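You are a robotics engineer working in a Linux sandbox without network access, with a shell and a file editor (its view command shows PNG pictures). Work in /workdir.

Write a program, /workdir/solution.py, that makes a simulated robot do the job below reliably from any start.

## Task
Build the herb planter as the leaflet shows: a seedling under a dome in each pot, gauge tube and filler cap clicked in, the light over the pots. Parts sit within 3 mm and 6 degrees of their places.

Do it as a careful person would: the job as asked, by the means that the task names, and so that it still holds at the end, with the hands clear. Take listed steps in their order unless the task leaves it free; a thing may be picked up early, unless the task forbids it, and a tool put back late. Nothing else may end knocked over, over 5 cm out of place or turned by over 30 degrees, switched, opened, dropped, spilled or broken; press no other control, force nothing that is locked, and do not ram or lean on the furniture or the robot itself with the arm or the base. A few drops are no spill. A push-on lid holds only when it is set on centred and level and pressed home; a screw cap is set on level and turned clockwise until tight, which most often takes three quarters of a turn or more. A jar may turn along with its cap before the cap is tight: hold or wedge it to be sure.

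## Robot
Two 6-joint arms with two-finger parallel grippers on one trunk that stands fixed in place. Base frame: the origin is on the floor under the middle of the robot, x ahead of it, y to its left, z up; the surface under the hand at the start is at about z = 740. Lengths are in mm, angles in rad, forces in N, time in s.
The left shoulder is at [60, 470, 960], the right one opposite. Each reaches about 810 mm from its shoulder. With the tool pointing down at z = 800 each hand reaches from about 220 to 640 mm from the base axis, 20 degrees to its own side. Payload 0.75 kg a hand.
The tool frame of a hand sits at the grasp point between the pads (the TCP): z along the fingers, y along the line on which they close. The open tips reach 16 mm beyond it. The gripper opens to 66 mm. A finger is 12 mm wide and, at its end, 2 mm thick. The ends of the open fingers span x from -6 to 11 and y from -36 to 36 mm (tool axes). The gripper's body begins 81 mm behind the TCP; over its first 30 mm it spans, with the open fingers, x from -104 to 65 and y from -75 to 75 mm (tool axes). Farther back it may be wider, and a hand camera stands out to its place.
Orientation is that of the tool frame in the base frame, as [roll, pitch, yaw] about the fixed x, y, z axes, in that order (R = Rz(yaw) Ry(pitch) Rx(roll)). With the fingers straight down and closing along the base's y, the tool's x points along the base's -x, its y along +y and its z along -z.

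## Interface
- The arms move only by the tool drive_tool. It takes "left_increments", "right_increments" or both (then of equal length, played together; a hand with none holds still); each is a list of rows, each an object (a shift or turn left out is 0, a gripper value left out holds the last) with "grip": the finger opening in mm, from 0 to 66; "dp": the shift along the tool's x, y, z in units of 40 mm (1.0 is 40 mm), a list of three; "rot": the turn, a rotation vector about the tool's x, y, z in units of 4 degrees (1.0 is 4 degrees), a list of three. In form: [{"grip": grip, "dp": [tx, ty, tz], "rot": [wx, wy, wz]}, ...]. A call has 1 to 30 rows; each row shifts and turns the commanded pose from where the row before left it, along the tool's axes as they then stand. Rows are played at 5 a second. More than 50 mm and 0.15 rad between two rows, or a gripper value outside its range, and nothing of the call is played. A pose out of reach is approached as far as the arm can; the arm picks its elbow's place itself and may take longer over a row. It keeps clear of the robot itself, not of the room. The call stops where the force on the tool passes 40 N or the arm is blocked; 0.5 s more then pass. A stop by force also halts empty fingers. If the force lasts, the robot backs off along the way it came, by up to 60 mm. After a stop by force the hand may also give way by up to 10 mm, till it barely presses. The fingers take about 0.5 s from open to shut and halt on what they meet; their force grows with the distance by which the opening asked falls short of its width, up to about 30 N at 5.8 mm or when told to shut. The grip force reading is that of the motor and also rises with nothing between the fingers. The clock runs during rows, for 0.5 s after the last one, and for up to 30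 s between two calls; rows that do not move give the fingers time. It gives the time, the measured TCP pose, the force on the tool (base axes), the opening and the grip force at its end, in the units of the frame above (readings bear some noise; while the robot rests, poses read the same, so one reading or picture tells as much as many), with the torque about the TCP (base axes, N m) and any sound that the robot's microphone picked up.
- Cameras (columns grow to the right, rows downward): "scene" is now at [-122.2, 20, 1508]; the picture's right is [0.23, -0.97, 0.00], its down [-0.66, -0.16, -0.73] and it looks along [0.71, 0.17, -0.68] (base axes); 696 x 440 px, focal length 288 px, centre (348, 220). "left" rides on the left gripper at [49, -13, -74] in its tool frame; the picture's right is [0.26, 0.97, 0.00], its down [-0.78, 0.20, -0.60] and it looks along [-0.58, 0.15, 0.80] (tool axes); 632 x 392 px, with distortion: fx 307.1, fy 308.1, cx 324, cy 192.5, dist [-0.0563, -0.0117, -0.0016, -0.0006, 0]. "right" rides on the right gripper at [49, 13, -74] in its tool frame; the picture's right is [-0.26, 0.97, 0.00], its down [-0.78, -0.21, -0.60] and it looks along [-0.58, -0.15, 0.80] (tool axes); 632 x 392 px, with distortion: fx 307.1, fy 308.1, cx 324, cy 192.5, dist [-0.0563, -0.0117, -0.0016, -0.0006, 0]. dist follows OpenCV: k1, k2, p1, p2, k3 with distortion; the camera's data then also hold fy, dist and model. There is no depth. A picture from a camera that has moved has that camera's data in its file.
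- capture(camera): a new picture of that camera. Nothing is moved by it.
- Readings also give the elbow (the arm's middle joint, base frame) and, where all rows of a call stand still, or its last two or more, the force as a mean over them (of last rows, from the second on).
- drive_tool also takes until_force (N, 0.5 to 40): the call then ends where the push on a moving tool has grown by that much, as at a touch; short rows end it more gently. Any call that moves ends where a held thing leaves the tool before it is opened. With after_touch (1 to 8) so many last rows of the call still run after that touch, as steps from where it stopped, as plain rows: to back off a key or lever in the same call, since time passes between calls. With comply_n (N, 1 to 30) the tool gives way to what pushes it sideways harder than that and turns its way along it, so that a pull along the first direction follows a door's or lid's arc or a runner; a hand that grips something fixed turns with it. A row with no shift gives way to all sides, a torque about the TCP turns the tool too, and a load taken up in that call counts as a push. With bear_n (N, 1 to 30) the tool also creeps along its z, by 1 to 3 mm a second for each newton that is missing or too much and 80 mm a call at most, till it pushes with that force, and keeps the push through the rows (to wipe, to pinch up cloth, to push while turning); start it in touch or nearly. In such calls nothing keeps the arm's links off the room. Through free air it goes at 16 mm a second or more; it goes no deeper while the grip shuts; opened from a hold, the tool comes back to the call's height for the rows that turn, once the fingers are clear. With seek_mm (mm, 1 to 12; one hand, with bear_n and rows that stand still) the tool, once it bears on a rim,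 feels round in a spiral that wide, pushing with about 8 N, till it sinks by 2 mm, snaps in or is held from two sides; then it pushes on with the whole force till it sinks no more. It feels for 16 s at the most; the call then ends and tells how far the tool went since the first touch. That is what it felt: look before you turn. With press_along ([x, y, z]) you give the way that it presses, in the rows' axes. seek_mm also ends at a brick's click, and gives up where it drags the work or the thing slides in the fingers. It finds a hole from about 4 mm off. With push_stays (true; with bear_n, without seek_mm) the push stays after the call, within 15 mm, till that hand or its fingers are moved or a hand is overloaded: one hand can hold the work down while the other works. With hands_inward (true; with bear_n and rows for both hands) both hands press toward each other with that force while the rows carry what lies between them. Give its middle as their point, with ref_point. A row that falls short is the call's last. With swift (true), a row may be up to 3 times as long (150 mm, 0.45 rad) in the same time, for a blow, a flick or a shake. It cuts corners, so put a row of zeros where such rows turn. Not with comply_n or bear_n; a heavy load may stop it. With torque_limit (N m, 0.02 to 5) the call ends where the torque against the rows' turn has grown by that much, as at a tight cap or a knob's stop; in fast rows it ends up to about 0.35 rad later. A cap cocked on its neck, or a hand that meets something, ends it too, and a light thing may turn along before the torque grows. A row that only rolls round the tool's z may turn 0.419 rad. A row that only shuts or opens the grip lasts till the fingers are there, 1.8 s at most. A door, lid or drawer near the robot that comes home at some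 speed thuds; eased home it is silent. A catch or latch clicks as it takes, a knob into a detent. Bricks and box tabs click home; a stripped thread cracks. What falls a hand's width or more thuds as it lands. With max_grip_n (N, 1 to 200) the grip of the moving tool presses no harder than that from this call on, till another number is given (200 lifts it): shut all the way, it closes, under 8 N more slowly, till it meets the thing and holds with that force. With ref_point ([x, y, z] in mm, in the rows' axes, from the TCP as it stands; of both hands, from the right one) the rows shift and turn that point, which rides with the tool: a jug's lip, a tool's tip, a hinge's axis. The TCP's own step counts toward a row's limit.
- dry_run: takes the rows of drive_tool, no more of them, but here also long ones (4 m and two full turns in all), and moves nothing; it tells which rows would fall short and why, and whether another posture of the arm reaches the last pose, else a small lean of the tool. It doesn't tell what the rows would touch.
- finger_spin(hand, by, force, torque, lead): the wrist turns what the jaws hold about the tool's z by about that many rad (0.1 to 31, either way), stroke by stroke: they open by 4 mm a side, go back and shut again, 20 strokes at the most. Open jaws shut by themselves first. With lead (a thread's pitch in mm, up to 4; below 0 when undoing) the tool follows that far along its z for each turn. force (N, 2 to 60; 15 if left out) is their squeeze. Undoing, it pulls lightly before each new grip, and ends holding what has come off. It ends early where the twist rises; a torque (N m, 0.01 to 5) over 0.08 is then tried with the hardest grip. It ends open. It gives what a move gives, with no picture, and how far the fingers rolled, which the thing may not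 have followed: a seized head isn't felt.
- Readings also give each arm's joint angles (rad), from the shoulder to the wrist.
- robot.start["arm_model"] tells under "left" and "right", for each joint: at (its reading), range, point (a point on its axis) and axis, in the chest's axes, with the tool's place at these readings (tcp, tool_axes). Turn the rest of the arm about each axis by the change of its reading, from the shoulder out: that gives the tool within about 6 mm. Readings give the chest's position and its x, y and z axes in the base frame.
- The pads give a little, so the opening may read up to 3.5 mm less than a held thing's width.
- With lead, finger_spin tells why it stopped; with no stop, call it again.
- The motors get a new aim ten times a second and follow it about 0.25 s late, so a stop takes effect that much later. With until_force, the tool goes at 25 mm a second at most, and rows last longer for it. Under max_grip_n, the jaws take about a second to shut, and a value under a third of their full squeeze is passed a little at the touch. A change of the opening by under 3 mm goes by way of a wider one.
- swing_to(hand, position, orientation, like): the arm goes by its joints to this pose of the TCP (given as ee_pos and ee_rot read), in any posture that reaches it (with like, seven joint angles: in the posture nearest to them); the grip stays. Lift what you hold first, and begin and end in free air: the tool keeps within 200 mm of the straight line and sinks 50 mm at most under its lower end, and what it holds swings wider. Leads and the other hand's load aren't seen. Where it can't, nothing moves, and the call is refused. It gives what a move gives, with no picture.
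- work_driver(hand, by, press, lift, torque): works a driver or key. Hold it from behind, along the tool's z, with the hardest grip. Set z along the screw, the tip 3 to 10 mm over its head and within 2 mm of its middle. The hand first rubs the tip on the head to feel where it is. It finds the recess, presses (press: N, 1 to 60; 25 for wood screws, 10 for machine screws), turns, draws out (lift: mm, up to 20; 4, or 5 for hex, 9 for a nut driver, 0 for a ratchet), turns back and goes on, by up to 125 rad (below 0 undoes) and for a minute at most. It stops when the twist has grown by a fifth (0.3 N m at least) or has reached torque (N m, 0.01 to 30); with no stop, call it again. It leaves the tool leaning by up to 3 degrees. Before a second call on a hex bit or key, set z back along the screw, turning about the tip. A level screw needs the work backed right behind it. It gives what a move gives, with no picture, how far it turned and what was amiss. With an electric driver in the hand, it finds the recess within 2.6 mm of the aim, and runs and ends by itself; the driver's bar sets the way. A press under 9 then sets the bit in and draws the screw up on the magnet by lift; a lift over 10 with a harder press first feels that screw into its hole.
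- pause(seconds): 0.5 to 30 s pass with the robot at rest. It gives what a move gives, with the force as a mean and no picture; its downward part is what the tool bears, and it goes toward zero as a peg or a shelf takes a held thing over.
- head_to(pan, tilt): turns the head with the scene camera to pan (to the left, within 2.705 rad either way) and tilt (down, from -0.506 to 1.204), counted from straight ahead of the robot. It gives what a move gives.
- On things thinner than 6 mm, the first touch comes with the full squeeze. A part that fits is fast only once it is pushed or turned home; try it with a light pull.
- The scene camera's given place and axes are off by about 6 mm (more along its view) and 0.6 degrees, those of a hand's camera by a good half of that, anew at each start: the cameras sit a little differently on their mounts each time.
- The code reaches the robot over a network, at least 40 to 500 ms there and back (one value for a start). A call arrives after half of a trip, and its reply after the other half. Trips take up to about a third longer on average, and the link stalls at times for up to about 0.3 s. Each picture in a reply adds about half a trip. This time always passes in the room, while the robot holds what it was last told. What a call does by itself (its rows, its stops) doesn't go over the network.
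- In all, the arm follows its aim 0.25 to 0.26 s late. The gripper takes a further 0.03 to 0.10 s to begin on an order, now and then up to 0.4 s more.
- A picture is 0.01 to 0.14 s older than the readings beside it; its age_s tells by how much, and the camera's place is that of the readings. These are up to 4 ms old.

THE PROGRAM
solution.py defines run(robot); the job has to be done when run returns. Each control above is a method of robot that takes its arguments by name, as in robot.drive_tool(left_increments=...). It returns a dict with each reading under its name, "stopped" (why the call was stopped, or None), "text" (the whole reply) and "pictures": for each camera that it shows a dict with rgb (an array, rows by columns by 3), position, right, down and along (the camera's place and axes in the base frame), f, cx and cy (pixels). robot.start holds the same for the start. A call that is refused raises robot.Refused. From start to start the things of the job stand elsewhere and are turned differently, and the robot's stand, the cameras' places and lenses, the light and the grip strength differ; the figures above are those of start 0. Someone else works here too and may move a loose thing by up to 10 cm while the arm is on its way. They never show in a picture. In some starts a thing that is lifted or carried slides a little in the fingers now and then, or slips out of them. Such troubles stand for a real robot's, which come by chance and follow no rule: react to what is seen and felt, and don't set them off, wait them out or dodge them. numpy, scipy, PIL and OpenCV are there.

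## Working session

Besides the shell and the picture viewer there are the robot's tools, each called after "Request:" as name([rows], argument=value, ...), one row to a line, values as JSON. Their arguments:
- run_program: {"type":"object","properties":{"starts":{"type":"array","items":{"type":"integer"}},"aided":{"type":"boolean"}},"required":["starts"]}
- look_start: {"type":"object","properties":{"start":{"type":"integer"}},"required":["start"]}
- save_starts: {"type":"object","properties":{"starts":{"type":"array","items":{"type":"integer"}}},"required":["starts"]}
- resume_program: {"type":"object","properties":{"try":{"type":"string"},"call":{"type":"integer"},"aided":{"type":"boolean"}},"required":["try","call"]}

Start 0 reads:
clock: 0.0
left_ee_pos: [320.9, 146.8, 1013.5]
left_ee_rot: [3.131, -0.012, 3.14]
left_contact_force: [0.7, 0.2, 1.0]
left_wrist_torque: [0.02, 0.02, 0.0]
left_finger_gap: 66.1
left_grip_force: 0.1
left_joint angles: [0.89, 0.208, 0.0, 1.457, 0.002, 1.494, 0.888]
left_elbow: [134.9, 377.0, 1241.2]
right_ee_pos: [328.5, -127.5, 1033.1]
right_ee_rot: [-3.129, -0.009, -3.136]
right_contact_force: [-0.5, -0.3, -0.1]
right_wrist_torque: [0.01, 0.0, 0.0]
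right_finger_gap: 66.1
right_grip_force: 0.1
right_joint angles: [0.906, 0.272, 0.0, 1.299, 0.0, 1.587, 0.901]
right_elbow: [145.0, -360.9, 1233.2]
chest position: [0.1, 0.2, 960.0]
chest axes: [[1.0, 0.0, 0.0], [0.0, 1.0, 0.0], [0.0, 0.0, 1.0]]
head pan, tilt: [0.23, 0.75]
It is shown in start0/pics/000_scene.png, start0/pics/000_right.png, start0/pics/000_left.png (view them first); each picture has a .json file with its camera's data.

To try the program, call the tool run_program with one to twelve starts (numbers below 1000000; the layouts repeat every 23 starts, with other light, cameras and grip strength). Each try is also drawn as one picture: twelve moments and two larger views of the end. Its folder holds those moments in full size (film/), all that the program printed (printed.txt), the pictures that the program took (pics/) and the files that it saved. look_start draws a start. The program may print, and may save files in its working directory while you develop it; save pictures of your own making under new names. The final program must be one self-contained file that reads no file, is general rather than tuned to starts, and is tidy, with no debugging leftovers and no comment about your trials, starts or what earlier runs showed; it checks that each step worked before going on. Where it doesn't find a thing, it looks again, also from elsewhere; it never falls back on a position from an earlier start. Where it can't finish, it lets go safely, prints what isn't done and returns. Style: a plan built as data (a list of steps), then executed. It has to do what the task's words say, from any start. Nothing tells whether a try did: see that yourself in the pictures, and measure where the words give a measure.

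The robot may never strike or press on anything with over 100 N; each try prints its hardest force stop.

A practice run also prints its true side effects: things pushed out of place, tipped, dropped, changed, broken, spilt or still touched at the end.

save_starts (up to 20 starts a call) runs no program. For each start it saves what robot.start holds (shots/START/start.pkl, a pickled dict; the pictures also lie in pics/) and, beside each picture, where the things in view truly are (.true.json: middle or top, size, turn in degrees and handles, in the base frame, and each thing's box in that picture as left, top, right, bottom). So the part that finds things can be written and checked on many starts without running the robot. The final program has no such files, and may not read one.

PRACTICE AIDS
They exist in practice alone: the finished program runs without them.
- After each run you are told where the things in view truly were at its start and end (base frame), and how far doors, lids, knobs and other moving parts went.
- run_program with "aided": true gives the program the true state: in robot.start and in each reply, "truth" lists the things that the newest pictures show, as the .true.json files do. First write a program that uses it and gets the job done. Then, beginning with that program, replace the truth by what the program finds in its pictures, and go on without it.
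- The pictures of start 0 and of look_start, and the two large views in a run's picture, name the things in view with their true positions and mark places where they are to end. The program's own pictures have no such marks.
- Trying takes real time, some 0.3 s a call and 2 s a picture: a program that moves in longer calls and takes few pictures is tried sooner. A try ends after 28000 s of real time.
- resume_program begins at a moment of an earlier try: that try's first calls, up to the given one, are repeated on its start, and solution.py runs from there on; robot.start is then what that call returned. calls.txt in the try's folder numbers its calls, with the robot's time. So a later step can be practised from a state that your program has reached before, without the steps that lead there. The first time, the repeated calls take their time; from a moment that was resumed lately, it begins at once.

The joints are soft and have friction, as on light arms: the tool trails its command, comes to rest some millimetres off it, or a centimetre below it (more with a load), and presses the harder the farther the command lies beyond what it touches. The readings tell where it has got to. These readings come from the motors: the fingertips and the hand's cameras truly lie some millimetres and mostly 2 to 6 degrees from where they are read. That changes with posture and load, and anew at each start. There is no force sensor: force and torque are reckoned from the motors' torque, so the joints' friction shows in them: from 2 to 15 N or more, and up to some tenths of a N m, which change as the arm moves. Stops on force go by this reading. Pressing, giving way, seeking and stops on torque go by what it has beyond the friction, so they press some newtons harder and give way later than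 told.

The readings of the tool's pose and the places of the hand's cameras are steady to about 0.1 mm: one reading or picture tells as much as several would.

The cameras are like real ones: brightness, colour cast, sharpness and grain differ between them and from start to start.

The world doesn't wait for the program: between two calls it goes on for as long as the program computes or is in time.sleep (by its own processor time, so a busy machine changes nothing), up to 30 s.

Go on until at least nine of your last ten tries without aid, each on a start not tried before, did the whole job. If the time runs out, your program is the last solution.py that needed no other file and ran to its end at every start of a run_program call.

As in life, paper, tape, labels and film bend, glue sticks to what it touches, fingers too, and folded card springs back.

```bash
cd /workdir; ls -laR . | head -50; nproc; free -g; python3 -c "import cv2, scipy, numpy; print(cv2.__version__, scipy.__version__, numpy.__version__)"; pip list 2>/dev/null
```

```text
.:
total 16
drwxr-xr-x  4 agent agent 4096 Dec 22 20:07 .
drwxr-xr-x 22 root  root  4096 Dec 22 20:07 ..
drwxr-xr-x  2 agent agent 4096 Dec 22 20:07 pics
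drwxr-xr-x  3 agent agent 4096 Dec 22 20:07 start0

./pics:
total 8
drwxr-xr-x 2 agent agent 4096 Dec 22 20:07 .
drwxr-xr-x 4 agent agent 4096 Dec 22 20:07 ..

./start0:
total 12
drwxr-xr-x 3 agent agent 4096 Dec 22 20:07 .
drwxr-xr-x 4 agent agent 4096 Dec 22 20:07 ..
drwxr-xr-x 2 agent agent 4096 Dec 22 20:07 pics

./start0/pics:
total 1184
drwxr-xr-x 2 agent agent   4096 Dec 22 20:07 .
drwxr-xr-x 3 agent agent   4096 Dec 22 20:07 ..
-rw-r--r-- 1 agent agent    276 Jan  1  1970 000_left.json
-rw-r--r-- 1 agent agent 392091 Jan  1  1970 000_left.png
-rw-r--r-- 1 agent agent    279 Jan  1  1970 000_right.json
-rw-r--r-- 1 agent agent 357379 Jan  1  1970 000_right.png
-rw-r--r-- 1 agent agent    196 Jan  1  1970 000_scene.json
-rw-r--r-- 1 agent agent 434986 Jan  1  1970 000_scene.png
2
               total        used        free      shared  buff/cache   available
Mem:               3           0           3           0           0           3
Swap:              0           0           0
4.12.0 1.16.1 2.3.5
```

View /workdir/start0/pics/000_scene.png

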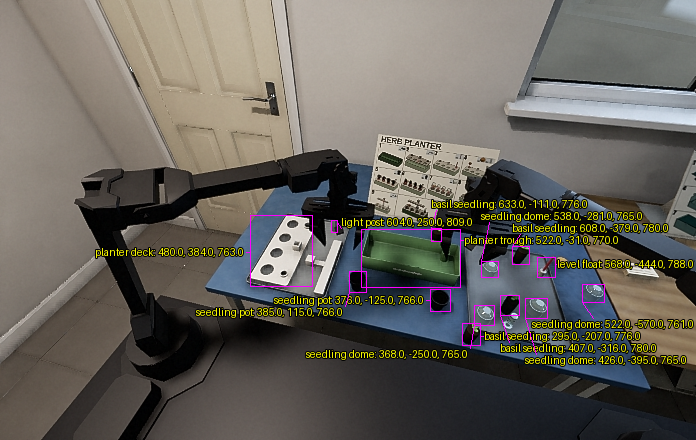

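View /workdir/start0/pics/000_right.png

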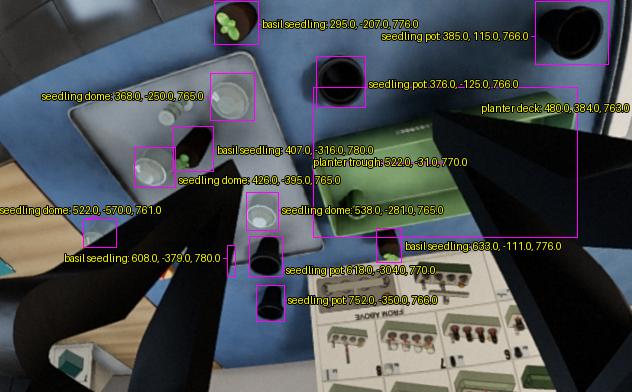

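View /workdir/start0/pics/000_left.png

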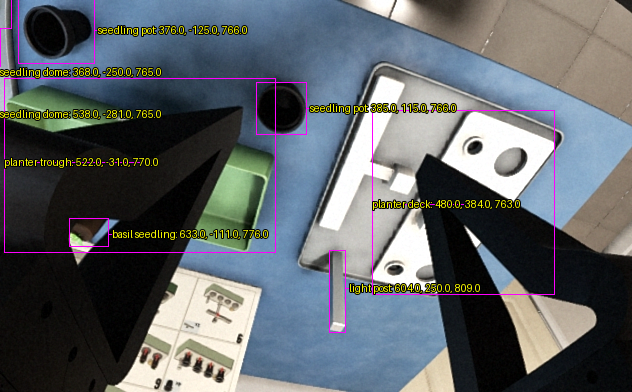

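Request:
save_starts(starts=[0,1,2,3,4,5,6,7,8,9,10,11])

```text
shots/0: start.pkl, pics/000_scene.true.json, pics/000_right.true.json, pics/000_left.true.json
shots/1: start.pkl, pics/000_scene.true.json, pics/000_right.true.json, pics/000_left.true.json
shots/2: start.pkl, pics/000_scene.true.json, pics/000_right.true.json, pics/000_left.true.json
shots/3: start.pkl, pics/000_scene.true.json, pics/000_right.true.json, pics/000_left.true.json
shots/4: start.pkl, pics/000_scene.true.json, pics/000_right.true.json, pics/000_left.true.json
shots/5: start.pkl, pics/000_scene.true.json, pics/000_right.true.json, pics/000_left.true.json
shots/6: start.pkl, pics/000_scene.true.json, pics/000_right.true.json, pics/000_left.true.json
shots/7: start.pkl, pics/000_scene.true.json, pics/000_right.true.json, pics/000_left.true.json
shots/8: start.pkl, pics/000_scene.true.json, pics/000_right.true.json, pics/000_left.true.json
shots/9: start.pkl, pics/000_scene.true.json, pics/000_right.true.json, pics/000_left.true.json
shots/10: start.pkl, pics/000_scene.true.json, pics/000_right.true.json, pics/000_left.true.json
shots/11: start.pkl, pics/000_scene.true.json, pics/000_right.true.json, pics/000_left.true.json
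```

Request:
look_start(start=1)

```text
clock: 0.0
left_ee_pos: [343.3, 79.9, 986.7]
left_ee_rot: [3.13, -0.011, 3.14]
left_contact_force: [1.1, -0.4, -0.5]
left_wrist_torque: [-0.04, -0.03, -0.06]
left_finger_gap: 66.0
left_grip_force: 0.1
left_joint angles: [0.942, 0.457, 0.0, 1.168, 0.002, 1.532, 0.939]
left_elbow: [169.0, 320.1, 1202.9]
right_ee_pos: [314.3, -161.4, 1049.1]
right_ee_rot: [-3.131, -0.007, -3.138]
right_contact_force: [-0.7, -0.2, -0.6]
right_wrist_torque: [0.0, 0.02, 0.01]
right_finger_gap: 66.0
right_grip_force: 0.2
right_joint angles: [0.883, 0.145, 0.0, 1.424, 0.0, 1.587, 0.878]
right_elbow: [125.0, -391.1, 1248.0]
chest position: [-0.1, -0.2, 959.9]
chest axes: [[1.0, 0.0004, 0.0], [-0.0004, 1.0, 0.0], [0.0, 0.0, 1.0]]
head pan, tilt: [-0.161, 0.705]
pictures: runs/002_start1/pics/000_scene.png, runs/002_start1/pics/000_right.png, runs/002_start1/pics/000_left.png
```

```bash
cd /workdir; ls -R shots/0 runs; cat shots/0/pics/000_scene.true.json; echo; cat shots/0/pics/*scene.json; python3 -c "
import pickle
d=pickle.load(open('shots/0/start.pkl','rb'))
for k,v in d.items():
    if k=='pictures':
        for c,p in v.items(): print(c,{a:(b if a!='rgb' else b.shape) for a,b in p.items()})
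    else: print(k,repr(v))
"
```

```text
runs:
002_start1

runs/002_start1:
pics

runs/002_start1/pics:
000_left.json
000_left.png
000_right.json
000_right.png
000_scene.json
000_scene.png

shots/0:
pics
start.pkl

shots/0/pics:
000_left.json
000_left.png
000_left.true.json
000_right.json
000_right.png
000_right.true.json
000_scene.json
000_scene.png
000_scene.true.json
{"time_s": 0.0, "things": [{"name": "planter trough", "centre": [522.0, -31.0, 770.0], "size": [300.0, 128.0, 60.0], "yaw": -91.0, "tilt": 0, "foot_top_z": [740.0, 800.0], "box": [361, 229, 460, 287]}, {"name": "planter deck", "centre": [480.0, 384.0, 763.0], "size": [300.0, 128.0, 38.0], "yaw": 180.0, "tilt": 0, "foot_top_z": [744.0, 782.0], "box": [250, 215, 312, 286]}, {"name": "seedling pot", "centre": [376.0, -125.0, 766.0], "size": [49.0, 49.0, 53.0], "yaw": -120.0, "tilt": 0, "foot_top_z": [740.0, 793.0], "box": [430, 289, 450, 311]}, {"name": "basil seedling", "centre": [608.0, -379.0, 780.0], "size": [32.0, 32.0, 71.0], "yaw": -98.0, "tilt": 0, "foot_top_z": [744.0, 815.0], "box": [512, 246, 529, 264]}, {"name": "seedling dome", "centre": [538.0, -281.0, 765.0], "size": [42.0, 42.0, 43.0], "yaw": -110.0, "tilt": 0, "foot_top_z": [744.0, 787.0], "box": [481, 261, 498, 277]}, {"name": "seedling pot", "centre": [752.0, -350.0, 766.0], "size": [49.0, 49.0, 53.0], "yaw": -96.0, "tilt": 0, "foot_top_z": [740.0, 793.0]}, {"name": "basil seedling", "centre": [295.0, -207.0, 776.0], "size": [32.0, 32.0, 71.0], "yaw": -163.0, "tilt": 0, "foot_top_z": [740.0, 811.0], "box": [462, 323, 480, 345]}, {"name": "seedling dome", "centre": [522.0, -570.0, 761.0], "size": [42.0, 42.0, 43.0], "yaw": 11.0, "tilt": 0, "foot_top_z": [740.0, 783.0], "box": [582, 284, 604, 302]}, {"name": "seedling pot", "centre": [385.0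, 115.0, 766.0], "size": [49.0, 49.0, 53.0], "yaw": 65.0, "tilt": 0, "foot_top_z": [740.0, 793.0], "box": [349, 271, 366, 292]}, {"name": "basil seedling", "centre": [407.0, -316.0, 780.0], "size": [32.0, 32.0, 71.0], "yaw": 133.0, "tilt": 0, "foot_top_z": [744.0, 815.0], "box": [500, 295, 519, 315]}, {"name": "seedling dome", "centre": [368.0, -250.0, 765.0], "size": [42.0, 42.0, 43.0], "yaw": -9.0, "tilt": 0, "foot_top_z": [744.0, 787.0], "box": [474, 305, 494, 325]}, {"name": "seedling pot", "centre": [618.0, -304.0, 770.0], "size": [49.0, 49.0, 53.0], "yaw": 21.0, "tilt": 0, "foot_top_z": [744.0, 797.0]}, {"name": "basil seedling", "centre": [633.0, -111.0, 776.0], "size": [32.0, 32.0, 71.0], "yaw": -130.0, "tilt": 0, "foot_top_z": [740.0, 811.0], "box": [431, 228, 441, 241]}, {"name": "seedling dome", "centre": [426.0, -395.0, 765.0], "size": [42.0, 42.0, 43.0], "yaw": -2.0, "tilt": 0, "foot_top_z": [744.0, 787.0], "box": [525, 298, 547, 318]}, {"name": "level float", "centre": [568.0, -444.0, 788.0], "size": [18.0, 18.0, 88.0], "yaw": -91.0, "tilt": 0, "foot_top_z": [744.0, 832.0], "box": [537, 257, 555, 277]}, {"name": "light post", "centre": [604.0, 250.0, 809.0], "size": [16.0, 16.0, 130.0], "yaw": -90.0, "tilt": 0, "foot_top_z": [744.0, 874.0], "box": [331, 220, 337, 232]}]}
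{"position": [-122.2, 20.0, 1508.0], "right": [0.2287, -0.9735, 0.0], "down": [-0.6636, -0.1559, -0.7316], "along": [0.7122, 0.1673, -0.6817], "f": 287.6, "cx": 348.0, "cy": 220.0, "age_s": 0.109}stopped None
text 'clock: 0.0\nleft_ee_pos: [320.9, 146.8, 1013.5]\nleft_ee_rot: [3.131, -0.012, 3.14]\nleft_contact_force: [0.7, 0.2, 1.0]\nleft_wrist_torque: [0.02, 0.02, 0.0]\nleft_finger_gap: 66.1\nleft_grip_force: 0.1\nleft_joint angles: [0.89, 0.208, 0.0, 1.457, 0.002, 1.494, 0.888]\nleft_elbow: [134.9, 377.0, 1241.2]\nright_ee_pos: [328.5, -127.5, 1033.1]\nright_ee_rot: [-3.129, -0.009, -3.136]\nright_contact_force: [-0.5, -0.3, -0.1]\nright_wrist_torque: [0.01, 0.0, 0.0]\nright_finger_gap: 66.1\nright_grip_force: 0.1\nright_joint angles: [0.906, 0.272, 0.0, 1.299, 0.0, 1.587, 0.901]\nright_elbow: [145.0, -360.9, 1233.2]\nchest position: [0.1, 0.2, 960.0]\nchest axes: [[1.0, 0.0, 0.0], [0.0, 1.0, 0.0], [0.0, 0.0, 1.0]]\nhead pan, tilt: [0.23, 0.75]'
clock 0.0
left_ee_pos [320.9, 146.8, 1013.5]
left_ee_rot [3.131, -0.012, 3.14]
left_contact_force [0.7, 0.2, 1.0]
left_wrist_torque [0.02, 0.02, 0.0]
left_finger_gap 66.1
left_grip_force 0.1
left_joint angles [0.89, 0.208, 0.0, 1.457, 0.002, 1.494, 0.888]
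left_elbow [134.9, 377.0, 1241.2]
right_ee_pos [328.5, -127.5, 1033.1]
right_ee_rot [-3.129, -0.009, -3.136]
right_contact_force [-0.5, -0.3, -0.1]
right_wrist_torque [0.01, 0.0, 0.0]
right_finger_gap 66.1
right_grip_force 0.1
right_joint angles [0.906, 0.272, 0.0, 1.299, 0.0, 1.587, 0.901]
right_elbow [145.0, -360.9, 1233.2]
chest position [0.1, 0.2, 960.0]
chest axes [[1.0, 0.0, 0.0], [0.0, 1.0, 0.0], [0.0, 0.0, 1.0]]
head pan, tilt [0.23, 0.75]
scene {'position': array([-122.2,   20. , 1508. ]), 'right': array([ 0.2287, -0.9735,  0.    ]), 'down': array([-0.6636, -0.1559, -0.7316]), 'along': array([ 0.7122,  0.1673, -0.6817]), 'f': 287.6, 'cx': 348.0, 'cy': 220.0, 'age_s': 0.109, 'rgb': (440, 696, 3)}
right {'position': array([ 280.7, -114.3, 1107.6]), 'right': array([ 0.2516,  0.9677, -0.0143]), 'down': array([ 0.7822, -0.1947,  0.5918]), 'along': array([ 0.5699, -0.1601, -0.806 ]), 'f': 307.1, 'cx': 324.0, 'cy': 192.5, 'fy': 308.1, 'dist': array([-0.0563, -0.0117, -0.0016, -0.0006,  0.    ]), 'model': 'radial', 'age_s': 0.108, 'rgb': (392, 632, 3)}
left {'position': array([ 273.6,  133.3, 1087.8]), 'right': array([-0.2541,  0.967 ,  0.0131]), 'down': array([0.7833, 0.1979, 0.5893]), 'along': array([ 0.5673,  0.1601, -0.8078]), 'f': 307.1, 'cx': 324.0, 'cy': 192.5, 'fy': 308.1, 'dist': array([-0.0563, -0.0117, -0.0016, -0.0006,  0.    ]), 'model': 'radial', 'age_s': 0.113, 'rgb': (392, 632, 3)}
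arm_model {'left': {'at': [0.89064, 0.20735, 0.0, 1.45735, 0.00244, 1.4933, 0.8875], 'range': [[-3.05433, 3.05433], [-1.81514, 1.22173], [0.0, 0.0], [0.03491, 3.10669], [-3.05433, 3.05433], [-1.8326, 2.19911], [-3.05433, 3.05433]], 'point': [[60.0, 470.0, -48.0], [60.0, 470.0, 0.0], [60.0, 470.0, 0.0], [135.5, 376.7, 281.3], [260.7, 221.9, 262.6], [323.3, 144.5, 253.2], [322.0, 145.7, 148.5]], 'axis': [[0.0, 0.0, -1.0], [0.7775, 0.6289, 0.0], [0.0, 0.0, 0.0], [0.7775, 0.6289, 0.0], [-0.6262, 0.774, 0.0937], [0.7773, 0.6291, -0.0024], [0.0122, -0.0112, 0.9999]], 'slides': [False, False, False, False, False, False, False], 'tcp': [321.0, 146.7, 53.5], 'tool_axes': [[-0.9999, 0.002, 0.0114], [0.0022, 0.9999, 0.0112], [-0.0114, 0.0112, -0.9999]]}, 'right': {'at': [0.90565, 0.27297, 0.0, 1.29835, 0.00017, 1.58581, 0.90042], 'range': [[-3.05433, 3.05433], [-1.81514, 1.22173], [0.0, 0.0], [0.03491, 3.10669], [-3.05433, 3.05433], [-1.8326, 2.19911], [-3.05433, 3.05433]], 'point': [[60.0, -470.0, -48.1], [60.0, -470.0, 0.0], [60.0, -470.0, 0.0], [145.3, -361.2, 272.8], [268.8, -203.9, 272.8], [330.5, -125.2, 272.7], [329.5, -126.5, 168.0]], 'axis': [[0.0, 0.0, 1.0], [-0.7868, 0.6172, 0.0], [0.0, 0.0, 0.0], [-0.7868, 0.6172, 0.0], [0.6172, 0.7868, -0.0004], [-0.7868, 0.6172, 0.0002], [-0.0097, -0.012, -0.9999]], 'slides': [False, False, False, False, False, False, False], 'tcp': [328.6, -127.6, 73.0], 'tool_axes': [[-1.0, -0.0044, 0.0089], [-0.0045, 0.9999, -0.012], [-0.0089, -0.012, -0.9999]]}}
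```

View /workdir/runs/002_start1/pics/000_scene.png

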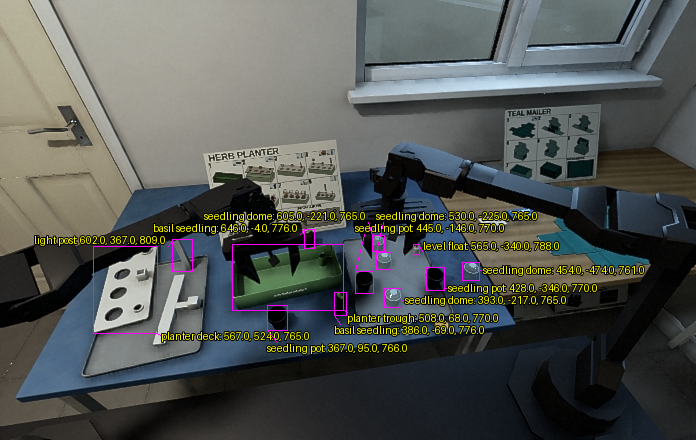

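Request:
save_starts(starts=[12,13,14,15,16,17,18,19,20,21,22])

```text
shots/12: start.pkl, pics/000_scene.true.json, pics/000_right.true.json, pics/000_left.true.json
shots/13: start.pkl, pics/000_scene.true.json, pics/000_right.true.json, pics/000_left.true.json
shots/14: start.pkl, pics/000_scene.true.json, pics/000_right.true.json, pics/000_left.true.json
shots/15: start.pkl, pics/000_scene.true.json, pics/000_right.true.json, pics/000_left.true.json
shots/16: start.pkl, pics/000_scene.true.json, pics/000_right.true.json, pics/000_left.true.json
shots/17: start.pkl, pics/000_scene.true.json, pics/000_right.true.json, pics/000_left.true.json
shots/18: start.pkl, pics/000_scene.true.json, pics/000_right.true.json, pics/000_left.true.json
shots/19: start.pkl, pics/000_scene.true.json, pics/000_right.true.json, pics/000_left.true.json
shots/20: start.pkl, pics/000_scene.true.json, pics/000_right.true.json, pics/000_left.true.json
shots/21: start.pkl, pics/000_scene.true.json, pics/000_right.true.json, pics/000_left.true.json
shots/22: start.pkl, pics/000_scene.true.json, pics/000_right.true.json, pics/000_left.true.json
```

```bash
cd /workdir; python3 -c "
import json,glob
for s in range(12):
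    seen={}
    for f in glob.glob(f'shots/{s}/pics/*.true.json'):
        for t in json.load(open(f))['things']:
            seen[(t['name'],tuple(t['centre']))]=t
    print('START',s)
    for k in sorted(seen):
        t=seen[k]; print('  ',{a:b for a,b in t.items() if a!='box'})
    if s==2: break
"
python3 -c "
import cv2,numpy as np
ims=[cv2.imread(f'/workdir/shots/{s}/pics/000_scene.png') for s in range(6)]
cv2.imwrite('/tmp/a.png',np.vstack([np.hstack(ims[i:i+2]) for i in (0,2,4)]))
"
```

```text
START 0
   {'name': 'basil seedling', 'centre': [295.0, -207.0, 776.0], 'size': [32.0, 32.0, 71.0], 'yaw': -163.0, 'tilt': 0, 'foot_top_z': [740.0, 811.0]}
   {'name': 'basil seedling', 'centre': [407.0, -316.0, 780.0], 'size': [32.0, 32.0, 71.0], 'yaw': 133.0, 'tilt': 0, 'foot_top_z': [744.0, 815.0]}
   {'name': 'basil seedling', 'centre': [608.0, -379.0, 780.0], 'size': [32.0, 32.0, 71.0], 'yaw': -98.0, 'tilt': 0, 'foot_top_z': [744.0, 815.0]}
   {'name': 'basil seedling', 'centre': [633.0, -111.0, 776.0], 'size': [32.0, 32.0, 71.0], 'yaw': -130.0, 'tilt': 0, 'foot_top_z': [740.0, 811.0]}
   {'name': 'level float', 'centre': [568.0, -444.0, 788.0], 'size': [18.0, 18.0, 88.0], 'yaw': -91.0, 'tilt': 0, 'foot_top_z': [744.0, 832.0]}
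   {'name': 'light post', 'centre': [604.0, 250.0, 809.0], 'size': [16.0, 16.0, 130.0], 'yaw': -90.0, 'tilt': 0, 'foot_top_z': [744.0, 874.0]}
   {'name': 'planter deck', 'centre': [480.0, 384.0, 763.0], 'size': [300.0, 128.0, 38.0], 'yaw': 180.0, 'tilt': 0, 'foot_top_z': [744.0, 782.0]}
   {'name': 'planter trough', 'centre': [522.0, -31.0, 770.0], 'size': [300.0, 128.0, 60.0], 'yaw': -91.0, 'tilt': 0, 'foot_top_z': [740.0, 800.0]}
   {'name': 'seedling dome', 'centre': [368.0, -250.0, 765.0], 'size': [42.0, 42.0, 43.0], 'yaw': -9.0, 'tilt': 0, 'foot_top_z': [744.0, 787.0]}
   {'name': 'seedling dome', 'centre': [426.0, -395.0, 765.0], 'size': [42.0, 42.0, 43.0], 'yaw': -2.0, 'tilt': 0, 'foot_top_z': [744.0, 787.0]}
   {'name': 'seedling dome', 'centre': [522.0, -570.0, 761.0], 'size': [42.0, 42.0, 43.0], 'yaw': 11.0, 'tilt': 0, 'foot_top_z': [740.0, 783.0]}
   {'name': 'seedling dome', 'centre': [538.0, -281.0, 765.0], 'size': [42.0, 42.0, 43.0], 'yaw': -110.0, 'tilt': 0, 'foot_top_z': [744.0, 787.0]}
   {'name': 'seedling pot', 'centre': [376.0, -125.0, 766.0], 'size': [49.0, 49.0, 53.0], 'yaw': -120.0, 'tilt': 0, 'foot_top_z': [740.0, 793.0]}
   {'name': 'seedling pot', 'centre': [385.0, 115.0, 766.0], 'size': [49.0, 49.0, 53.0], 'yaw': 65.0, 'tilt': 0, 'foot_top_z': [740.0, 793.0]}
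   {'name': 'seedling pot', 'centre': [618.0, -304.0, 770.0], 'size': [49.0, 49.0, 53.0], 'yaw': 21.0, 'tilt': 0, 'foot_top_z': [744.0, 797.0]}
   {'name': 'seedling pot', 'centre': [752.0, -350.0, 766.0], 'size': [49.0, 49.0, 53.0], 'yaw': -96.0, 'tilt': 0, 'foot_top_z': [740.0, 793.0]}
START 1
   {'name': 'basil seedling', 'centre': [386.0, -69.0, 776.0], 'size': [32.0, 32.0, 71.0], 'yaw': -152.0, 'tilt': 0, 'foot_top_z': [740.0, 811.0]}
   {'name': 'basil seedling', 'centre': [621.0, -347.0, 780.0], 'size': [32.0, 32.0, 71.0], 'yaw': 80.0, 'tilt': 0, 'foot_top_z': [744.0, 815.0]}
   {'name': 'basil seedling', 'centre': [646.0, -4.0, 776.0], 'size': [32.0, 32.0, 71.0], 'yaw': 132.0, 'tilt': 0, 'foot_top_z': [740.0, 811.0]}
   {'name': 'basil seedling', 'centre': [758.0, -189.0, 776.0], 'size': [32.0, 32.0, 71.0], 'yaw': 89.0, 'tilt': 0, 'foot_top_z': [740.0, 811.0]}
   {'name': 'level float', 'centre': [565.0, -340.0, 788.0], 'size': [18.0, 18.0, 88.0], 'yaw': -90.0, 'tilt': 0, 'foot_top_z': [744.0, 832.0]}
   {'name': 'light post', 'centre': [602.0, 367.0, 809.0], 'size': [16.0, 16.0, 130.0], 'yaw': -84.0, 'tilt': 0, 'foot_top_z': [744.0, 874.0]}
   {'name': 'planter deck', 'centre': [567.0, 524.0, 765.0], 'size': [300.0, 128.0, 38.0], 'yaw': -169.0, 'tilt': 0, 'foot_top_z': [746.0, 784.0]}
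   {'name': 'planter trough', 'centre': [508.0, 68.0, 770.0], 'size': [300.0, 128.0, 60.0], 'yaw': -83.0, 'tilt': 0, 'foot_top_z': [740.0, 800.0]}
   {'name': 'seedling dome', 'centre': [393.0, -217.0, 765.0], 'size': [42.0, 42.0, 43.0], 'yaw': 134.0, 'tilt': 0, 'foot_top_z': [744.0, 787.0]}
   {'name': 'seedling dome', 'centre': [454.0, -474.0, 761.0], 'size': [42.0, 42.0, 43.0], 'yaw': -55.0, 'tilt': 0, 'foot_top_z': [740.0, 783.0]}
   {'name': 'seedling dome', 'centre': [530.0, -225.0, 765.0], 'size': [42.0, 42.0, 43.0], 'yaw': 102.0, 'tilt': 0, 'foot_top_z': [744.0, 787.0]}
   {'name': 'seedling dome', 'centre': [605.0, -221.0, 765.0], 'size': [42.0, 42.0, 43.0], 'yaw': -90.0, 'tilt': 0, 'foot_top_z': [744.0, 787.0]}
   {'name': 'seedling pot', 'centre': [367.0, 95.0, 766.0], 'size': [49.0, 49.0, 53.0], 'yaw': 90.0, 'tilt': 0, 'foot_top_z': [740.0, 793.0]}
   {'name': 'seedling pot', 'centre': [428.0, -346.0, 770.0], 'size': [49.0, 49.0, 53.0], 'yaw': -107.0, 'tilt': 0, 'foot_top_z': [744.0, 797.0]}
   {'name': 'seedling pot', 'centre': [445.0, -146.0, 770.0], 'size': [49.0, 49.0, 53.0], 'yaw': -90.0, 'tilt': 0, 'foot_top_z': [744.0, 797.0]}
   {'name': 'seedling pot', 'centre': [732.0, -291.0, 766.0], 'size': [49.0, 49.0, 53.0], 'yaw': 22.0, 'tilt': 0, 'foot_top_z': [740.0, 793.0]}
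START 2
   {'name': 'basil seedling', 'centre': [250.0, -474.0, 776.0], 'size': [32.0, 32.0, 71.0], 'yaw': 134.0, 'tilt': 0, 'foot_top_z': [740.0, 811.0]}
   {'name': 'basil seedling', 'centre': [336.0, -458.0, 776.0], 'size': [32.0, 32.0, 71.0], 'yaw': 159.0, 'tilt': 0, 'foot_top_z': [740.0, 811.0]}
   {'name': 'basil seedling', 'centre': [363.0, -295.0, 780.0], 'size': [32.0, 32.0, 71.0], 'yaw': -141.0, 'tilt': 0, 'foot_top_z': [744.0, 815.0]}
   {'name': 'basil seedling', 'centre': [573.0, -226.0, 780.0], 'size': [32.0, 32.0, 71.0], 'yaw': -109.0, 'tilt': 0, 'foot_top_z': [744.0, 815.0]}
   {'name': 'level float', 'centre': [515.0, -390.0, 788.0], 'size': [18.0, 18.0, 88.0], 'yaw': -90.0, 'tilt': 0, 'foot_top_z': [744.0, 832.0]}
   {'name': 'light post', 'centre': [571.0, 313.0, 809.0], 'size': [16.0, 16.0, 130.0], 'yaw': -89.0, 'tilt': 0, 'foot_top_z': [744.0, 874.0]}
   {'name': 'planter deck', 'centre': [444.0, 445.0, 763.0], 'size': [300.0, 128.0, 38.0], 'yaw': -179.0, 'tilt': 0, 'foot_top_z': [744.0, 782.0]}
   {'name': 'planter trough', 'centre': [450.0, 67.0, 770.0], 'size': [300.0, 128.0, 60.0], 'yaw': -92.0, 'tilt': 0, 'foot_top_z': [740.0, 800.0]}
   {'name': 'seedling dome', 'centre': [341.0, -91.0, 761.0], 'size': [42.0, 42.0, 43.0], 'yaw': -179.0, 'tilt': 0, 'foot_top_z': [740.0, 783.0]}
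   {'name': 'seedling dome', 'centre': [505.0, -451.0, 761.0], 'size': [42.0, 42.0, 43.0], 'yaw': -37.0, 'tilt': 0, 'foot_top_z': [740.0, 783.0]}
   {'name': 'seedling dome', 'centre': [584.0, 4.0, 761.0], 'size': [42.0, 42.0, 43.0], 'yaw': -154.0, 'tilt': 0, 'foot_top_z': [740.0, 783.0]}
   {'name': 'seedling dome', 'centre': [694.0, -455.0, 761.0], 'size': [42.0, 42.0, 43.0], 'yaw': 29.0, 'tilt': 0, 'foot_top_z': [740.0, 783.0]}
   {'name': 'seedling pot', 'centre': [272.0, -84.0, 766.0], 'size': [49.0, 49.0, 53.0], 'yaw': 73.0, 'tilt': 0, 'foot_top_z': [740.0, 793.0]}
   {'name': 'seedling pot', 'centre': [321.0, 54.0, 766.0], 'size': [49.0, 49.0, 53.0], 'yaw': 149.0, 'tilt': 0, 'foot_top_z': [740.0, 793.0]}
   {'name': 'seedling pot', 'centre': [478.0, -243.0, 770.0], 'size': [49.0, 49.0, 53.0], 'yaw': -99.0, 'tilt': 0, 'foot_top_z': [744.0, 797.0]}
   {'name': 'seedling pot', 'centre': [588.0, 129.0, 766.0], 'size': [49.0, 49.0, 53.0], 'yaw': 33.0, 'tilt': 0, 'foot_top_z': [740.0, 793.0]}
```

View /tmp/a.png

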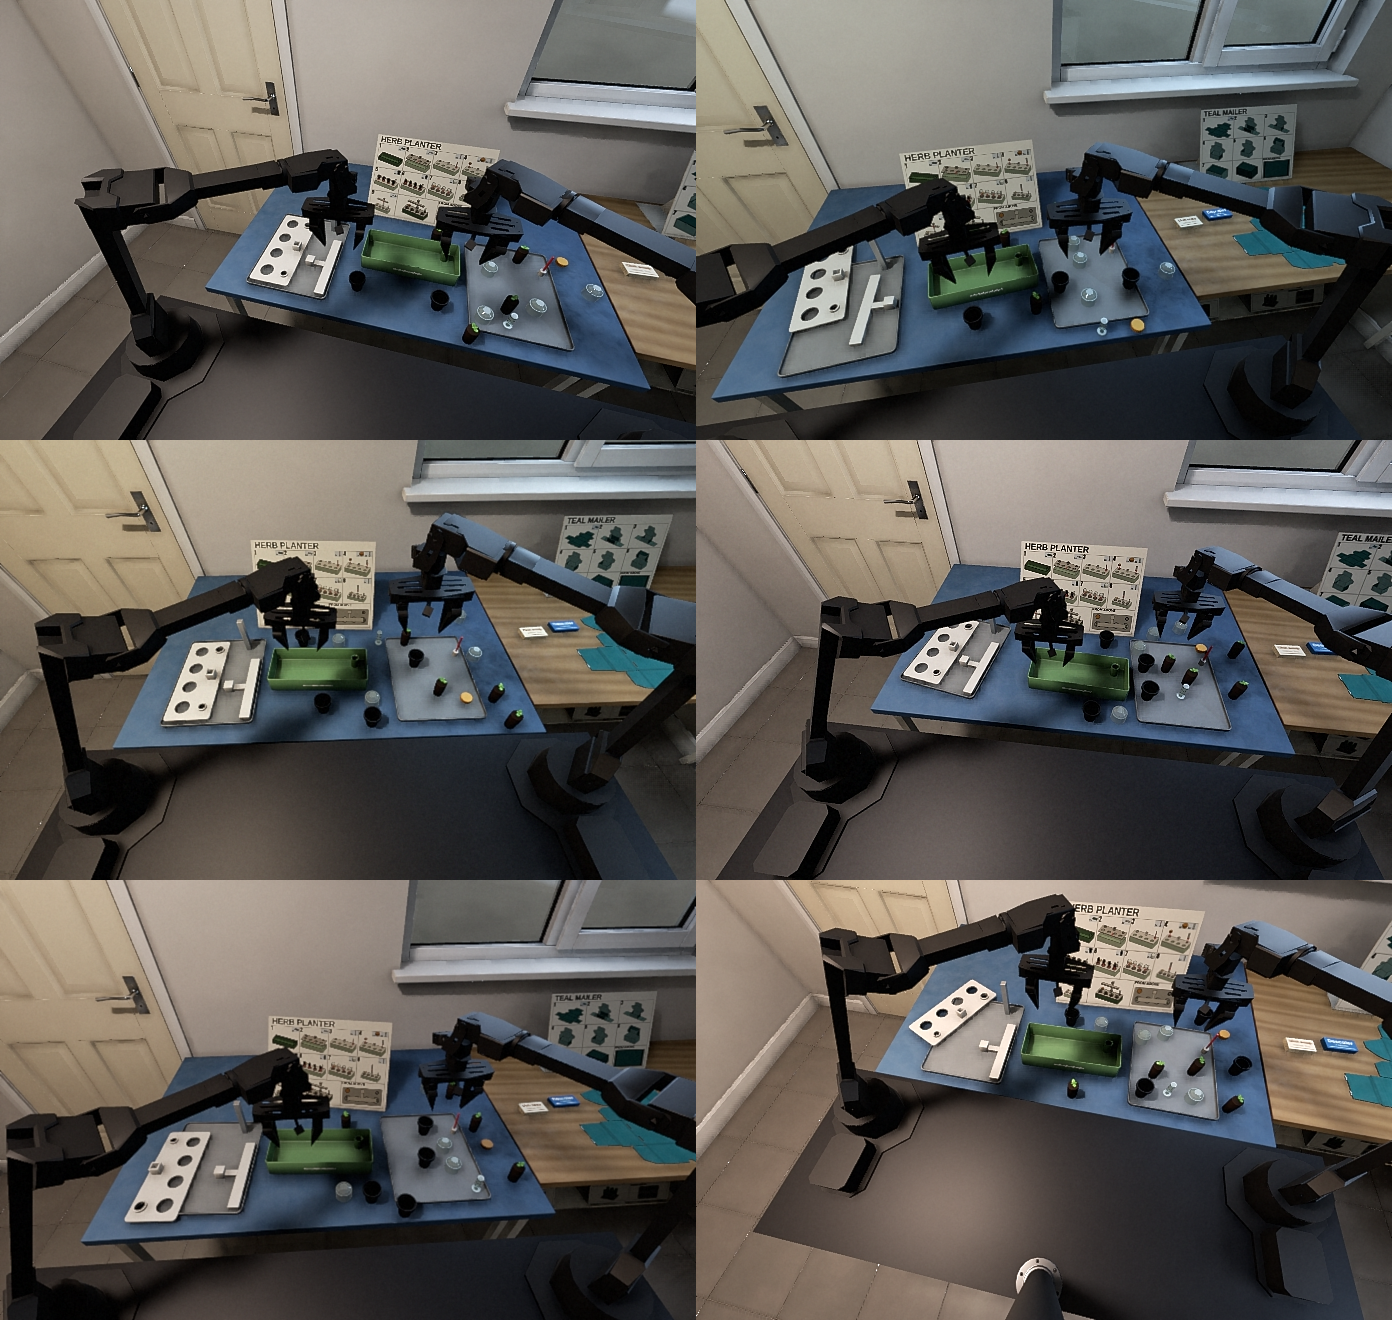

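```bash
cd /workdir; python3 -c "
import cv2,numpy as np
ims=[cv2.imread(f'/workdir/shots/{s}/pics/000_{c}.png') for s in (1,2,3) for c in ('right','left')]
cv2.imwrite('/tmp/a.png',np.vstack([np.hstack(ims[i:i+2]) for i in (0,2,4)]))
"
python3 -c "
import json,glob
for s in range(23):
    seen={}
    for f in glob.glob(f'shots/{s}/pics/*.true.json'):
        for t in json.load(open(f))['things']:
            seen[(t['name'],tuple(t['centre']))]=t
    print('START',s,len(seen))
    for k in sorted(seen):
        t=seen[k]
        if 'seedling' not in k[0]: print('  ',t['name'],t['centre'],t['size'],t['yaw'],t['tilt'],t['foot_top_z'], [a for a in t if a not in('name','centre','size','yaw','tilt','foot_top_z','box')])
"
```

```text
START 0 16
   level float [568.0, -444.0, 788.0] [18.0, 18.0, 88.0] -91.0 0 [744.0, 832.0] []
   light post [604.0, 250.0, 809.0] [16.0, 16.0, 130.0] -90.0 0 [744.0, 874.0] []
   planter deck [480.0, 384.0, 763.0] [300.0, 128.0, 38.0] 180.0 0 [744.0, 782.0] []
   planter trough [522.0, -31.0, 770.0] [300.0, 128.0, 60.0] -91.0 0 [740.0, 800.0] []
START 1 16
   level float [565.0, -340.0, 788.0] [18.0, 18.0, 88.0] -90.0 0 [744.0, 832.0] []
   light post [602.0, 367.0, 809.0] [16.0, 16.0, 130.0] -84.0 0 [744.0, 874.0] []
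   planter deck [567.0, 524.0, 765.0] [300.0, 128.0, 38.0] -169.0 0 [746.0, 784.0] []
   planter trough [508.0, 68.0, 770.0] [300.0, 128.0, 60.0] -83.0 0 [740.0, 800.0] []
START 2 16
   level float [515.0, -390.0, 788.0] [18.0, 18.0, 88.0] -90.0 0 [744.0, 832.0] []
   light post [571.0, 313.0, 809.0] [16.0, 16.0, 130.0] -89.0 0 [744.0, 874.0] []
   planter deck [444.0, 445.0, 763.0] [300.0, 128.0, 38.0] -179.0 0 [744.0, 782.0] []
   planter trough [450.0, 67.0, 770.0] [300.0, 128.0, 60.0] -92.0 0 [740.0, 800.0] []
START 3 16
   level float [565.0, -440.0, 788.0] [18.0, 18.0, 88.0] -90.0 0 [744.0, 832.0] []
   light post [634.0, 278.0, 809.0] [16.0, 16.0, 130.0] -101.0 0 [744.0, 874.0] []
   planter deck [535.0, 431.0, 763.0] [300.0, 128.0, 38.0] 169.0 0 [744.0, 782.0] []
   planter trough [457.0, -35.0, 770.0] [300.0, 128.0, 60.0] -93.0 0 [740.0, 800.0] []
START 4 16
   level float [565.0, -390.0, 788.0] [18.0, 18.0, 88.0] -90.0 0 [744.0, 832.0] []
   light post [612.0, 283.0, 809.0] [16.0, 16.0, 130.0] -93.0 0 [744.0, 874.0] []
   planter deck [459.0, 460.0, 765.0] [300.0, 128.0, 38.0] -2.0 0 [746.0, 784.0] []
   planter trough [495.0, 36.0, 770.0] [300.0, 128.0, 60.0] -93.0 0 [740.0, 800.0] []
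START 5 16
   level float [515.0, -390.0, 788.0] [18.0, 18.0, 88.0] -90.0 0 [744.0, 832.0] []
   light post [547.0, 279.0, 809.0] [16.0, 16.0, 130.0] -90.0 0 [744.0, 874.0] []
   planter deck [510.0, 461.0, 765.0] [300.0, 128.0, 38.0] 153.0 0 [746.0, 784.0] []
   planter trough [414.0, 31.0, 770.0] [300.0, 128.0, 60.0] -88.0 0 [740.0, 800.0] []
START 6 16
   level float [553.0, -386.0, 788.0] [18.0, 18.0, 88.0] -89.0 0 [744.0, 832.0] []
   light post [610.0, 312.0, 809.0] [16.0, 16.0, 130.0] -89.0 0 [744.0, 874.0] []
   planter deck [483.0, 443.0, 763.0] [300.0, 128.0, 38.0] -179.0 0 [744.0, 782.0] []
   planter trough [512.0, 18.0, 770.0] [300.0, 128.0, 60.0] -90.0 0 [740.0, 800.0] []
START 7 16
   level float [515.0, -390.0, 788.0] [18.0, 18.0, 88.0] -90.0 0 [744.0, 832.0] []
   light post [588.0, 312.0, 809.0] [16.0, 16.0, 130.0] -96.0 0 [744.0, 874.0] []
   planter deck [476.0, 457.0, 763.0] [300.0, 128.0, 38.0] 174.0 0 [744.0, 782.0] []
   planter trough [416.0, 97.0, 770.0] [300.0, 128.0, 60.0] -34.0 0 [740.0, 800.0] []
START 8 16
   level float [565.0, -340.0, 788.0] [18.0, 18.0, 88.0] -90.0 0 [744.0, 832.0] []
   light post [585.0, 350.0, 809.0] [16.0, 16.0, 130.0] -93.0 0 [744.0, 874.0] []
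   planter deck [467.0, 490.0, 763.0] [300.0, 128.0, 38.0] 177.0 0 [744.0, 782.0] []
   planter trough [497.0, 89.0, 770.0] [300.0, 128.0, 60.0] -93.0 0 [740.0, 800.0] []
START 9 16
   level float [565.0, -340.0, 788.0] [18.0, 18.0, 88.0] -90.0 0 [744.0, 832.0] []
   light post [598.0, 336.0, 809.0] [16.0, 16.0, 130.0] -85.0 0 [744.0, 874.0] []
   planter deck [501.0, 515.0, 765.0] [300.0, 128.0, 38.0] 26.0 0 [746.0, 784.0] []
   planter trough [492.0, 88.0, 770.0] [300.0, 128.0, 60.0] -94.0 0 [740.0, 800.0] []
START 10 16
   level float [565.0, -440.0, 788.0] [18.0, 18.0, 88.0] -90.0 0 [744.0, 832.0] []
   light post [651.0, 258.0, 809.0] [16.0, 16.0, 130.0] -90.0 0 [744.0, 874.0] []
   planter deck [486.0, 434.0, 765.0] [300.0, 128.0, 38.0] -180.0 0 [746.0, 784.0] []
   planter trough [502.0, -29.0, 770.0] [300.0, 128.0, 60.0] -87.0 0 [740.0, 800.0] []
START 11 16
   level float [515.0, -340.0, 788.0] [18.0, 18.0, 88.0] -90.0 0 [744.0, 832.0] []
   light post [560.0, 315.0, 809.0] [16.0, 16.0, 130.0] -90.0 0 [744.0, 874.0] []
   planter deck [417.0, 535.0, 764.0] [300.0, 128.0, 38.0] 37.0 3 [738.0, 791.0] []
   planter trough [455.0, 75.0, 770.0] [300.0, 128.0, 60.0] -90.0 0 [740.0, 800.0] []
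START 12 16
   level float [515.0, -390.0, 788.0] [18.0, 18.0, 88.0] -90.0 0 [744.0, 832.0] []
   light post [603.0, 314.0, 809.0] [16.0, 16.0, 130.0] -93.0 0 [744.0, 874.0] []
   planter deck [485.0, 454.0, 763.0] [300.0, 128.0, 38.0] 177.0 0 [744.0, 782.0] []
   planter trough [457.0, 51.0, 770.0] [300.0, 128.0, 60.0] -77.0 0 [740.0, 800.0] []
START 13 16
   level float [565.0, -340.0, 788.0] [18.0, 18.0, 88.0] -90.0 0 [744.0, 832.0] []
   light post [609.0, 314.0, 809.0] [16.0, 16.0, 130.0] -94.0 0 [744.0, 874.0] []
   planter deck [598.0, 471.0, 765.0] [300.0, 128.0, 38.0] 179.0 0 [746.0, 784.0] []
   planter trough [501.0, 79.0, 770.0] [300.0, 128.0, 60.0] -90.0 0 [740.0, 800.0] []
START 14 16
   level float [515.0, -290.0, 788.0] [18.0, 18.0, 88.0] -90.0 0 [744.0, 832.0] []
   light post [603.0, 467.0, 809.0] [16.0, 16.0, 130.0] -79.0 0 [744.0, 874.0] []
   planter deck [455.0, 574.0, 763.0] [300.0, 128.0, 38.0] -169.0 0 [744.0, 782.0] []
   planter trough [429.0, 99.0, 770.0] [300.0, 128.0, 60.0] -3.0 0 [740.0, 800.0] []
START 15 16
   level float [565.0, -290.0, 788.0] [18.0, 18.0, 88.0] -90.0 0 [744.0, 832.0] []
   light post [608.0, 341.0, 809.0] [16.0, 16.0, 130.0] -91.0 0 [744.0, 874.0] []
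   planter deck [539.0, 532.0, 765.0] [300.0, 128.0, 38.0] -20.0 0 [746.0, 784.0] []
   planter trough [510.0, 140.0, 770.0] [300.0, 128.0, 60.0] 7.0 0 [740.0, 800.0] []
START 16 16
   level float [515.0, -290.0, 788.0] [18.0, 18.0, 88.0] -90.0 0 [744.0, 832.0] []
   light post [565.0, 379.0, 809.0] [16.0, 16.0, 130.0] -91.0 0 [744.0, 874.0] []
   planter deck [485.0, 593.0, 765.0] [300.0, 128.0, 38.0] 21.0 4 [738.0, 791.0] []
   planter trough [381.0, 143.0, 770.0] [300.0, 128.0, 60.0] 106.0 0 [740.0, 800.0] []
START 17 16
   level float [515.0, -390.0, 788.0] [18.0, 18.0, 88.0] -90.0 0 [744.0, 832.0] []
   light post [538.0, 298.0, 809.0] [16.0, 16.0, 130.0] -90.0 0 [744.0, 874.0] []
   planter deck [414.0, 432.0, 763.0] [300.0, 128.0, 38.0] 180.0 0 [744.0, 782.0] []
   planter trough [465.0, 43.0, 770.0] [300.0, 128.0, 60.0] -94.0 0 [740.0, 800.0] []
START 18 16
   level float [565.0, -390.0, 788.0] [18.0, 18.0, 88.0] -90.0 0 [744.0, 832.0] []
   light post [591.0, 279.0, 809.0] [16.0, 16.0, 130.0] -88.0 0 [744.0, 874.0] []
   planter deck [511.0, 454.0, 765.0] [300.0, 128.0, 38.0] 19.0 0 [746.0, 784.0] []
   planter trough [565.0, 18.0, 770.0] [300.0, 128.0, 60.0] -84.0 0 [740.0, 800.0] []
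START 19 16
   level float [559.0, -351.0, 788.0] [18.0, 18.0, 88.0] -91.0 0 [744.0, 832.0] []
   light post [612.0, 321.0, 809.0] [16.0, 16.0, 130.0] -93.0 0 [744.0, 874.0] []
   planter deck [493.0, 460.0, 763.0] [300.0, 128.0, 38.0] 177.0 0 [744.0, 782.0] []
   planter trough [473.0, 176.0, 770.0] [300.0, 128.0, 60.0] 179.0 0 [740.0, 800.0] []
START 20 16
   level float [504.0, -281.0, 788.0] [18.0, 18.0, 88.0] -91.0 0 [744.0, 832.0] []
   light post [562.0, 369.0, 809.0] [16.0, 16.0, 130.0] -82.0 0 [744.0, 874.0] []
   planter deck [400.0, 529.0, 765.0] [300.0, 128.0, 38.0] -172.0 0 [746.0, 784.0] []
   planter trough [439.0, 109.0, 770.0] [300.0, 128.0, 60.0] -34.0 0 [740.0, 800.0] []
START 21 16
   level float [515.0, -390.0, 788.0] [18.0, 18.0, 88.0] -90.0 0 [744.0, 832.0] []
   light post [541.0, 255.0, 809.0] [16.0, 16.0, 130.0] -92.0 0 [744.0, 874.0] []
   planter deck [421.0, 392.0, 763.0] [300.0, 128.0, 38.0] 178.0 0 [744.0, 782.0] []
   planter trough [440.0, 26.0, 770.0] [300.0, 128.0, 60.0] -89.0 0 [740.0, 800.0] []
START 22 16
   level float [565.0, -440.0, 788.0] [18.0, 18.0, 88.0] -90.0 0 [744.0, 832.0] []
   light post [609.0, 276.0, 809.0] [16.0, 16.0, 130.0] -85.0 0 [744.0, 874.0] []
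   planter deck [574.0, 438.0, 765.0] [300.0, 128.0, 38.0] -166.0 0 [746.0, 784.0] []
   planter trough [492.0, 20.0, 770.0] [300.0, 128.0, 60.0] -86.0 0 [740.0, 800.0] []
```

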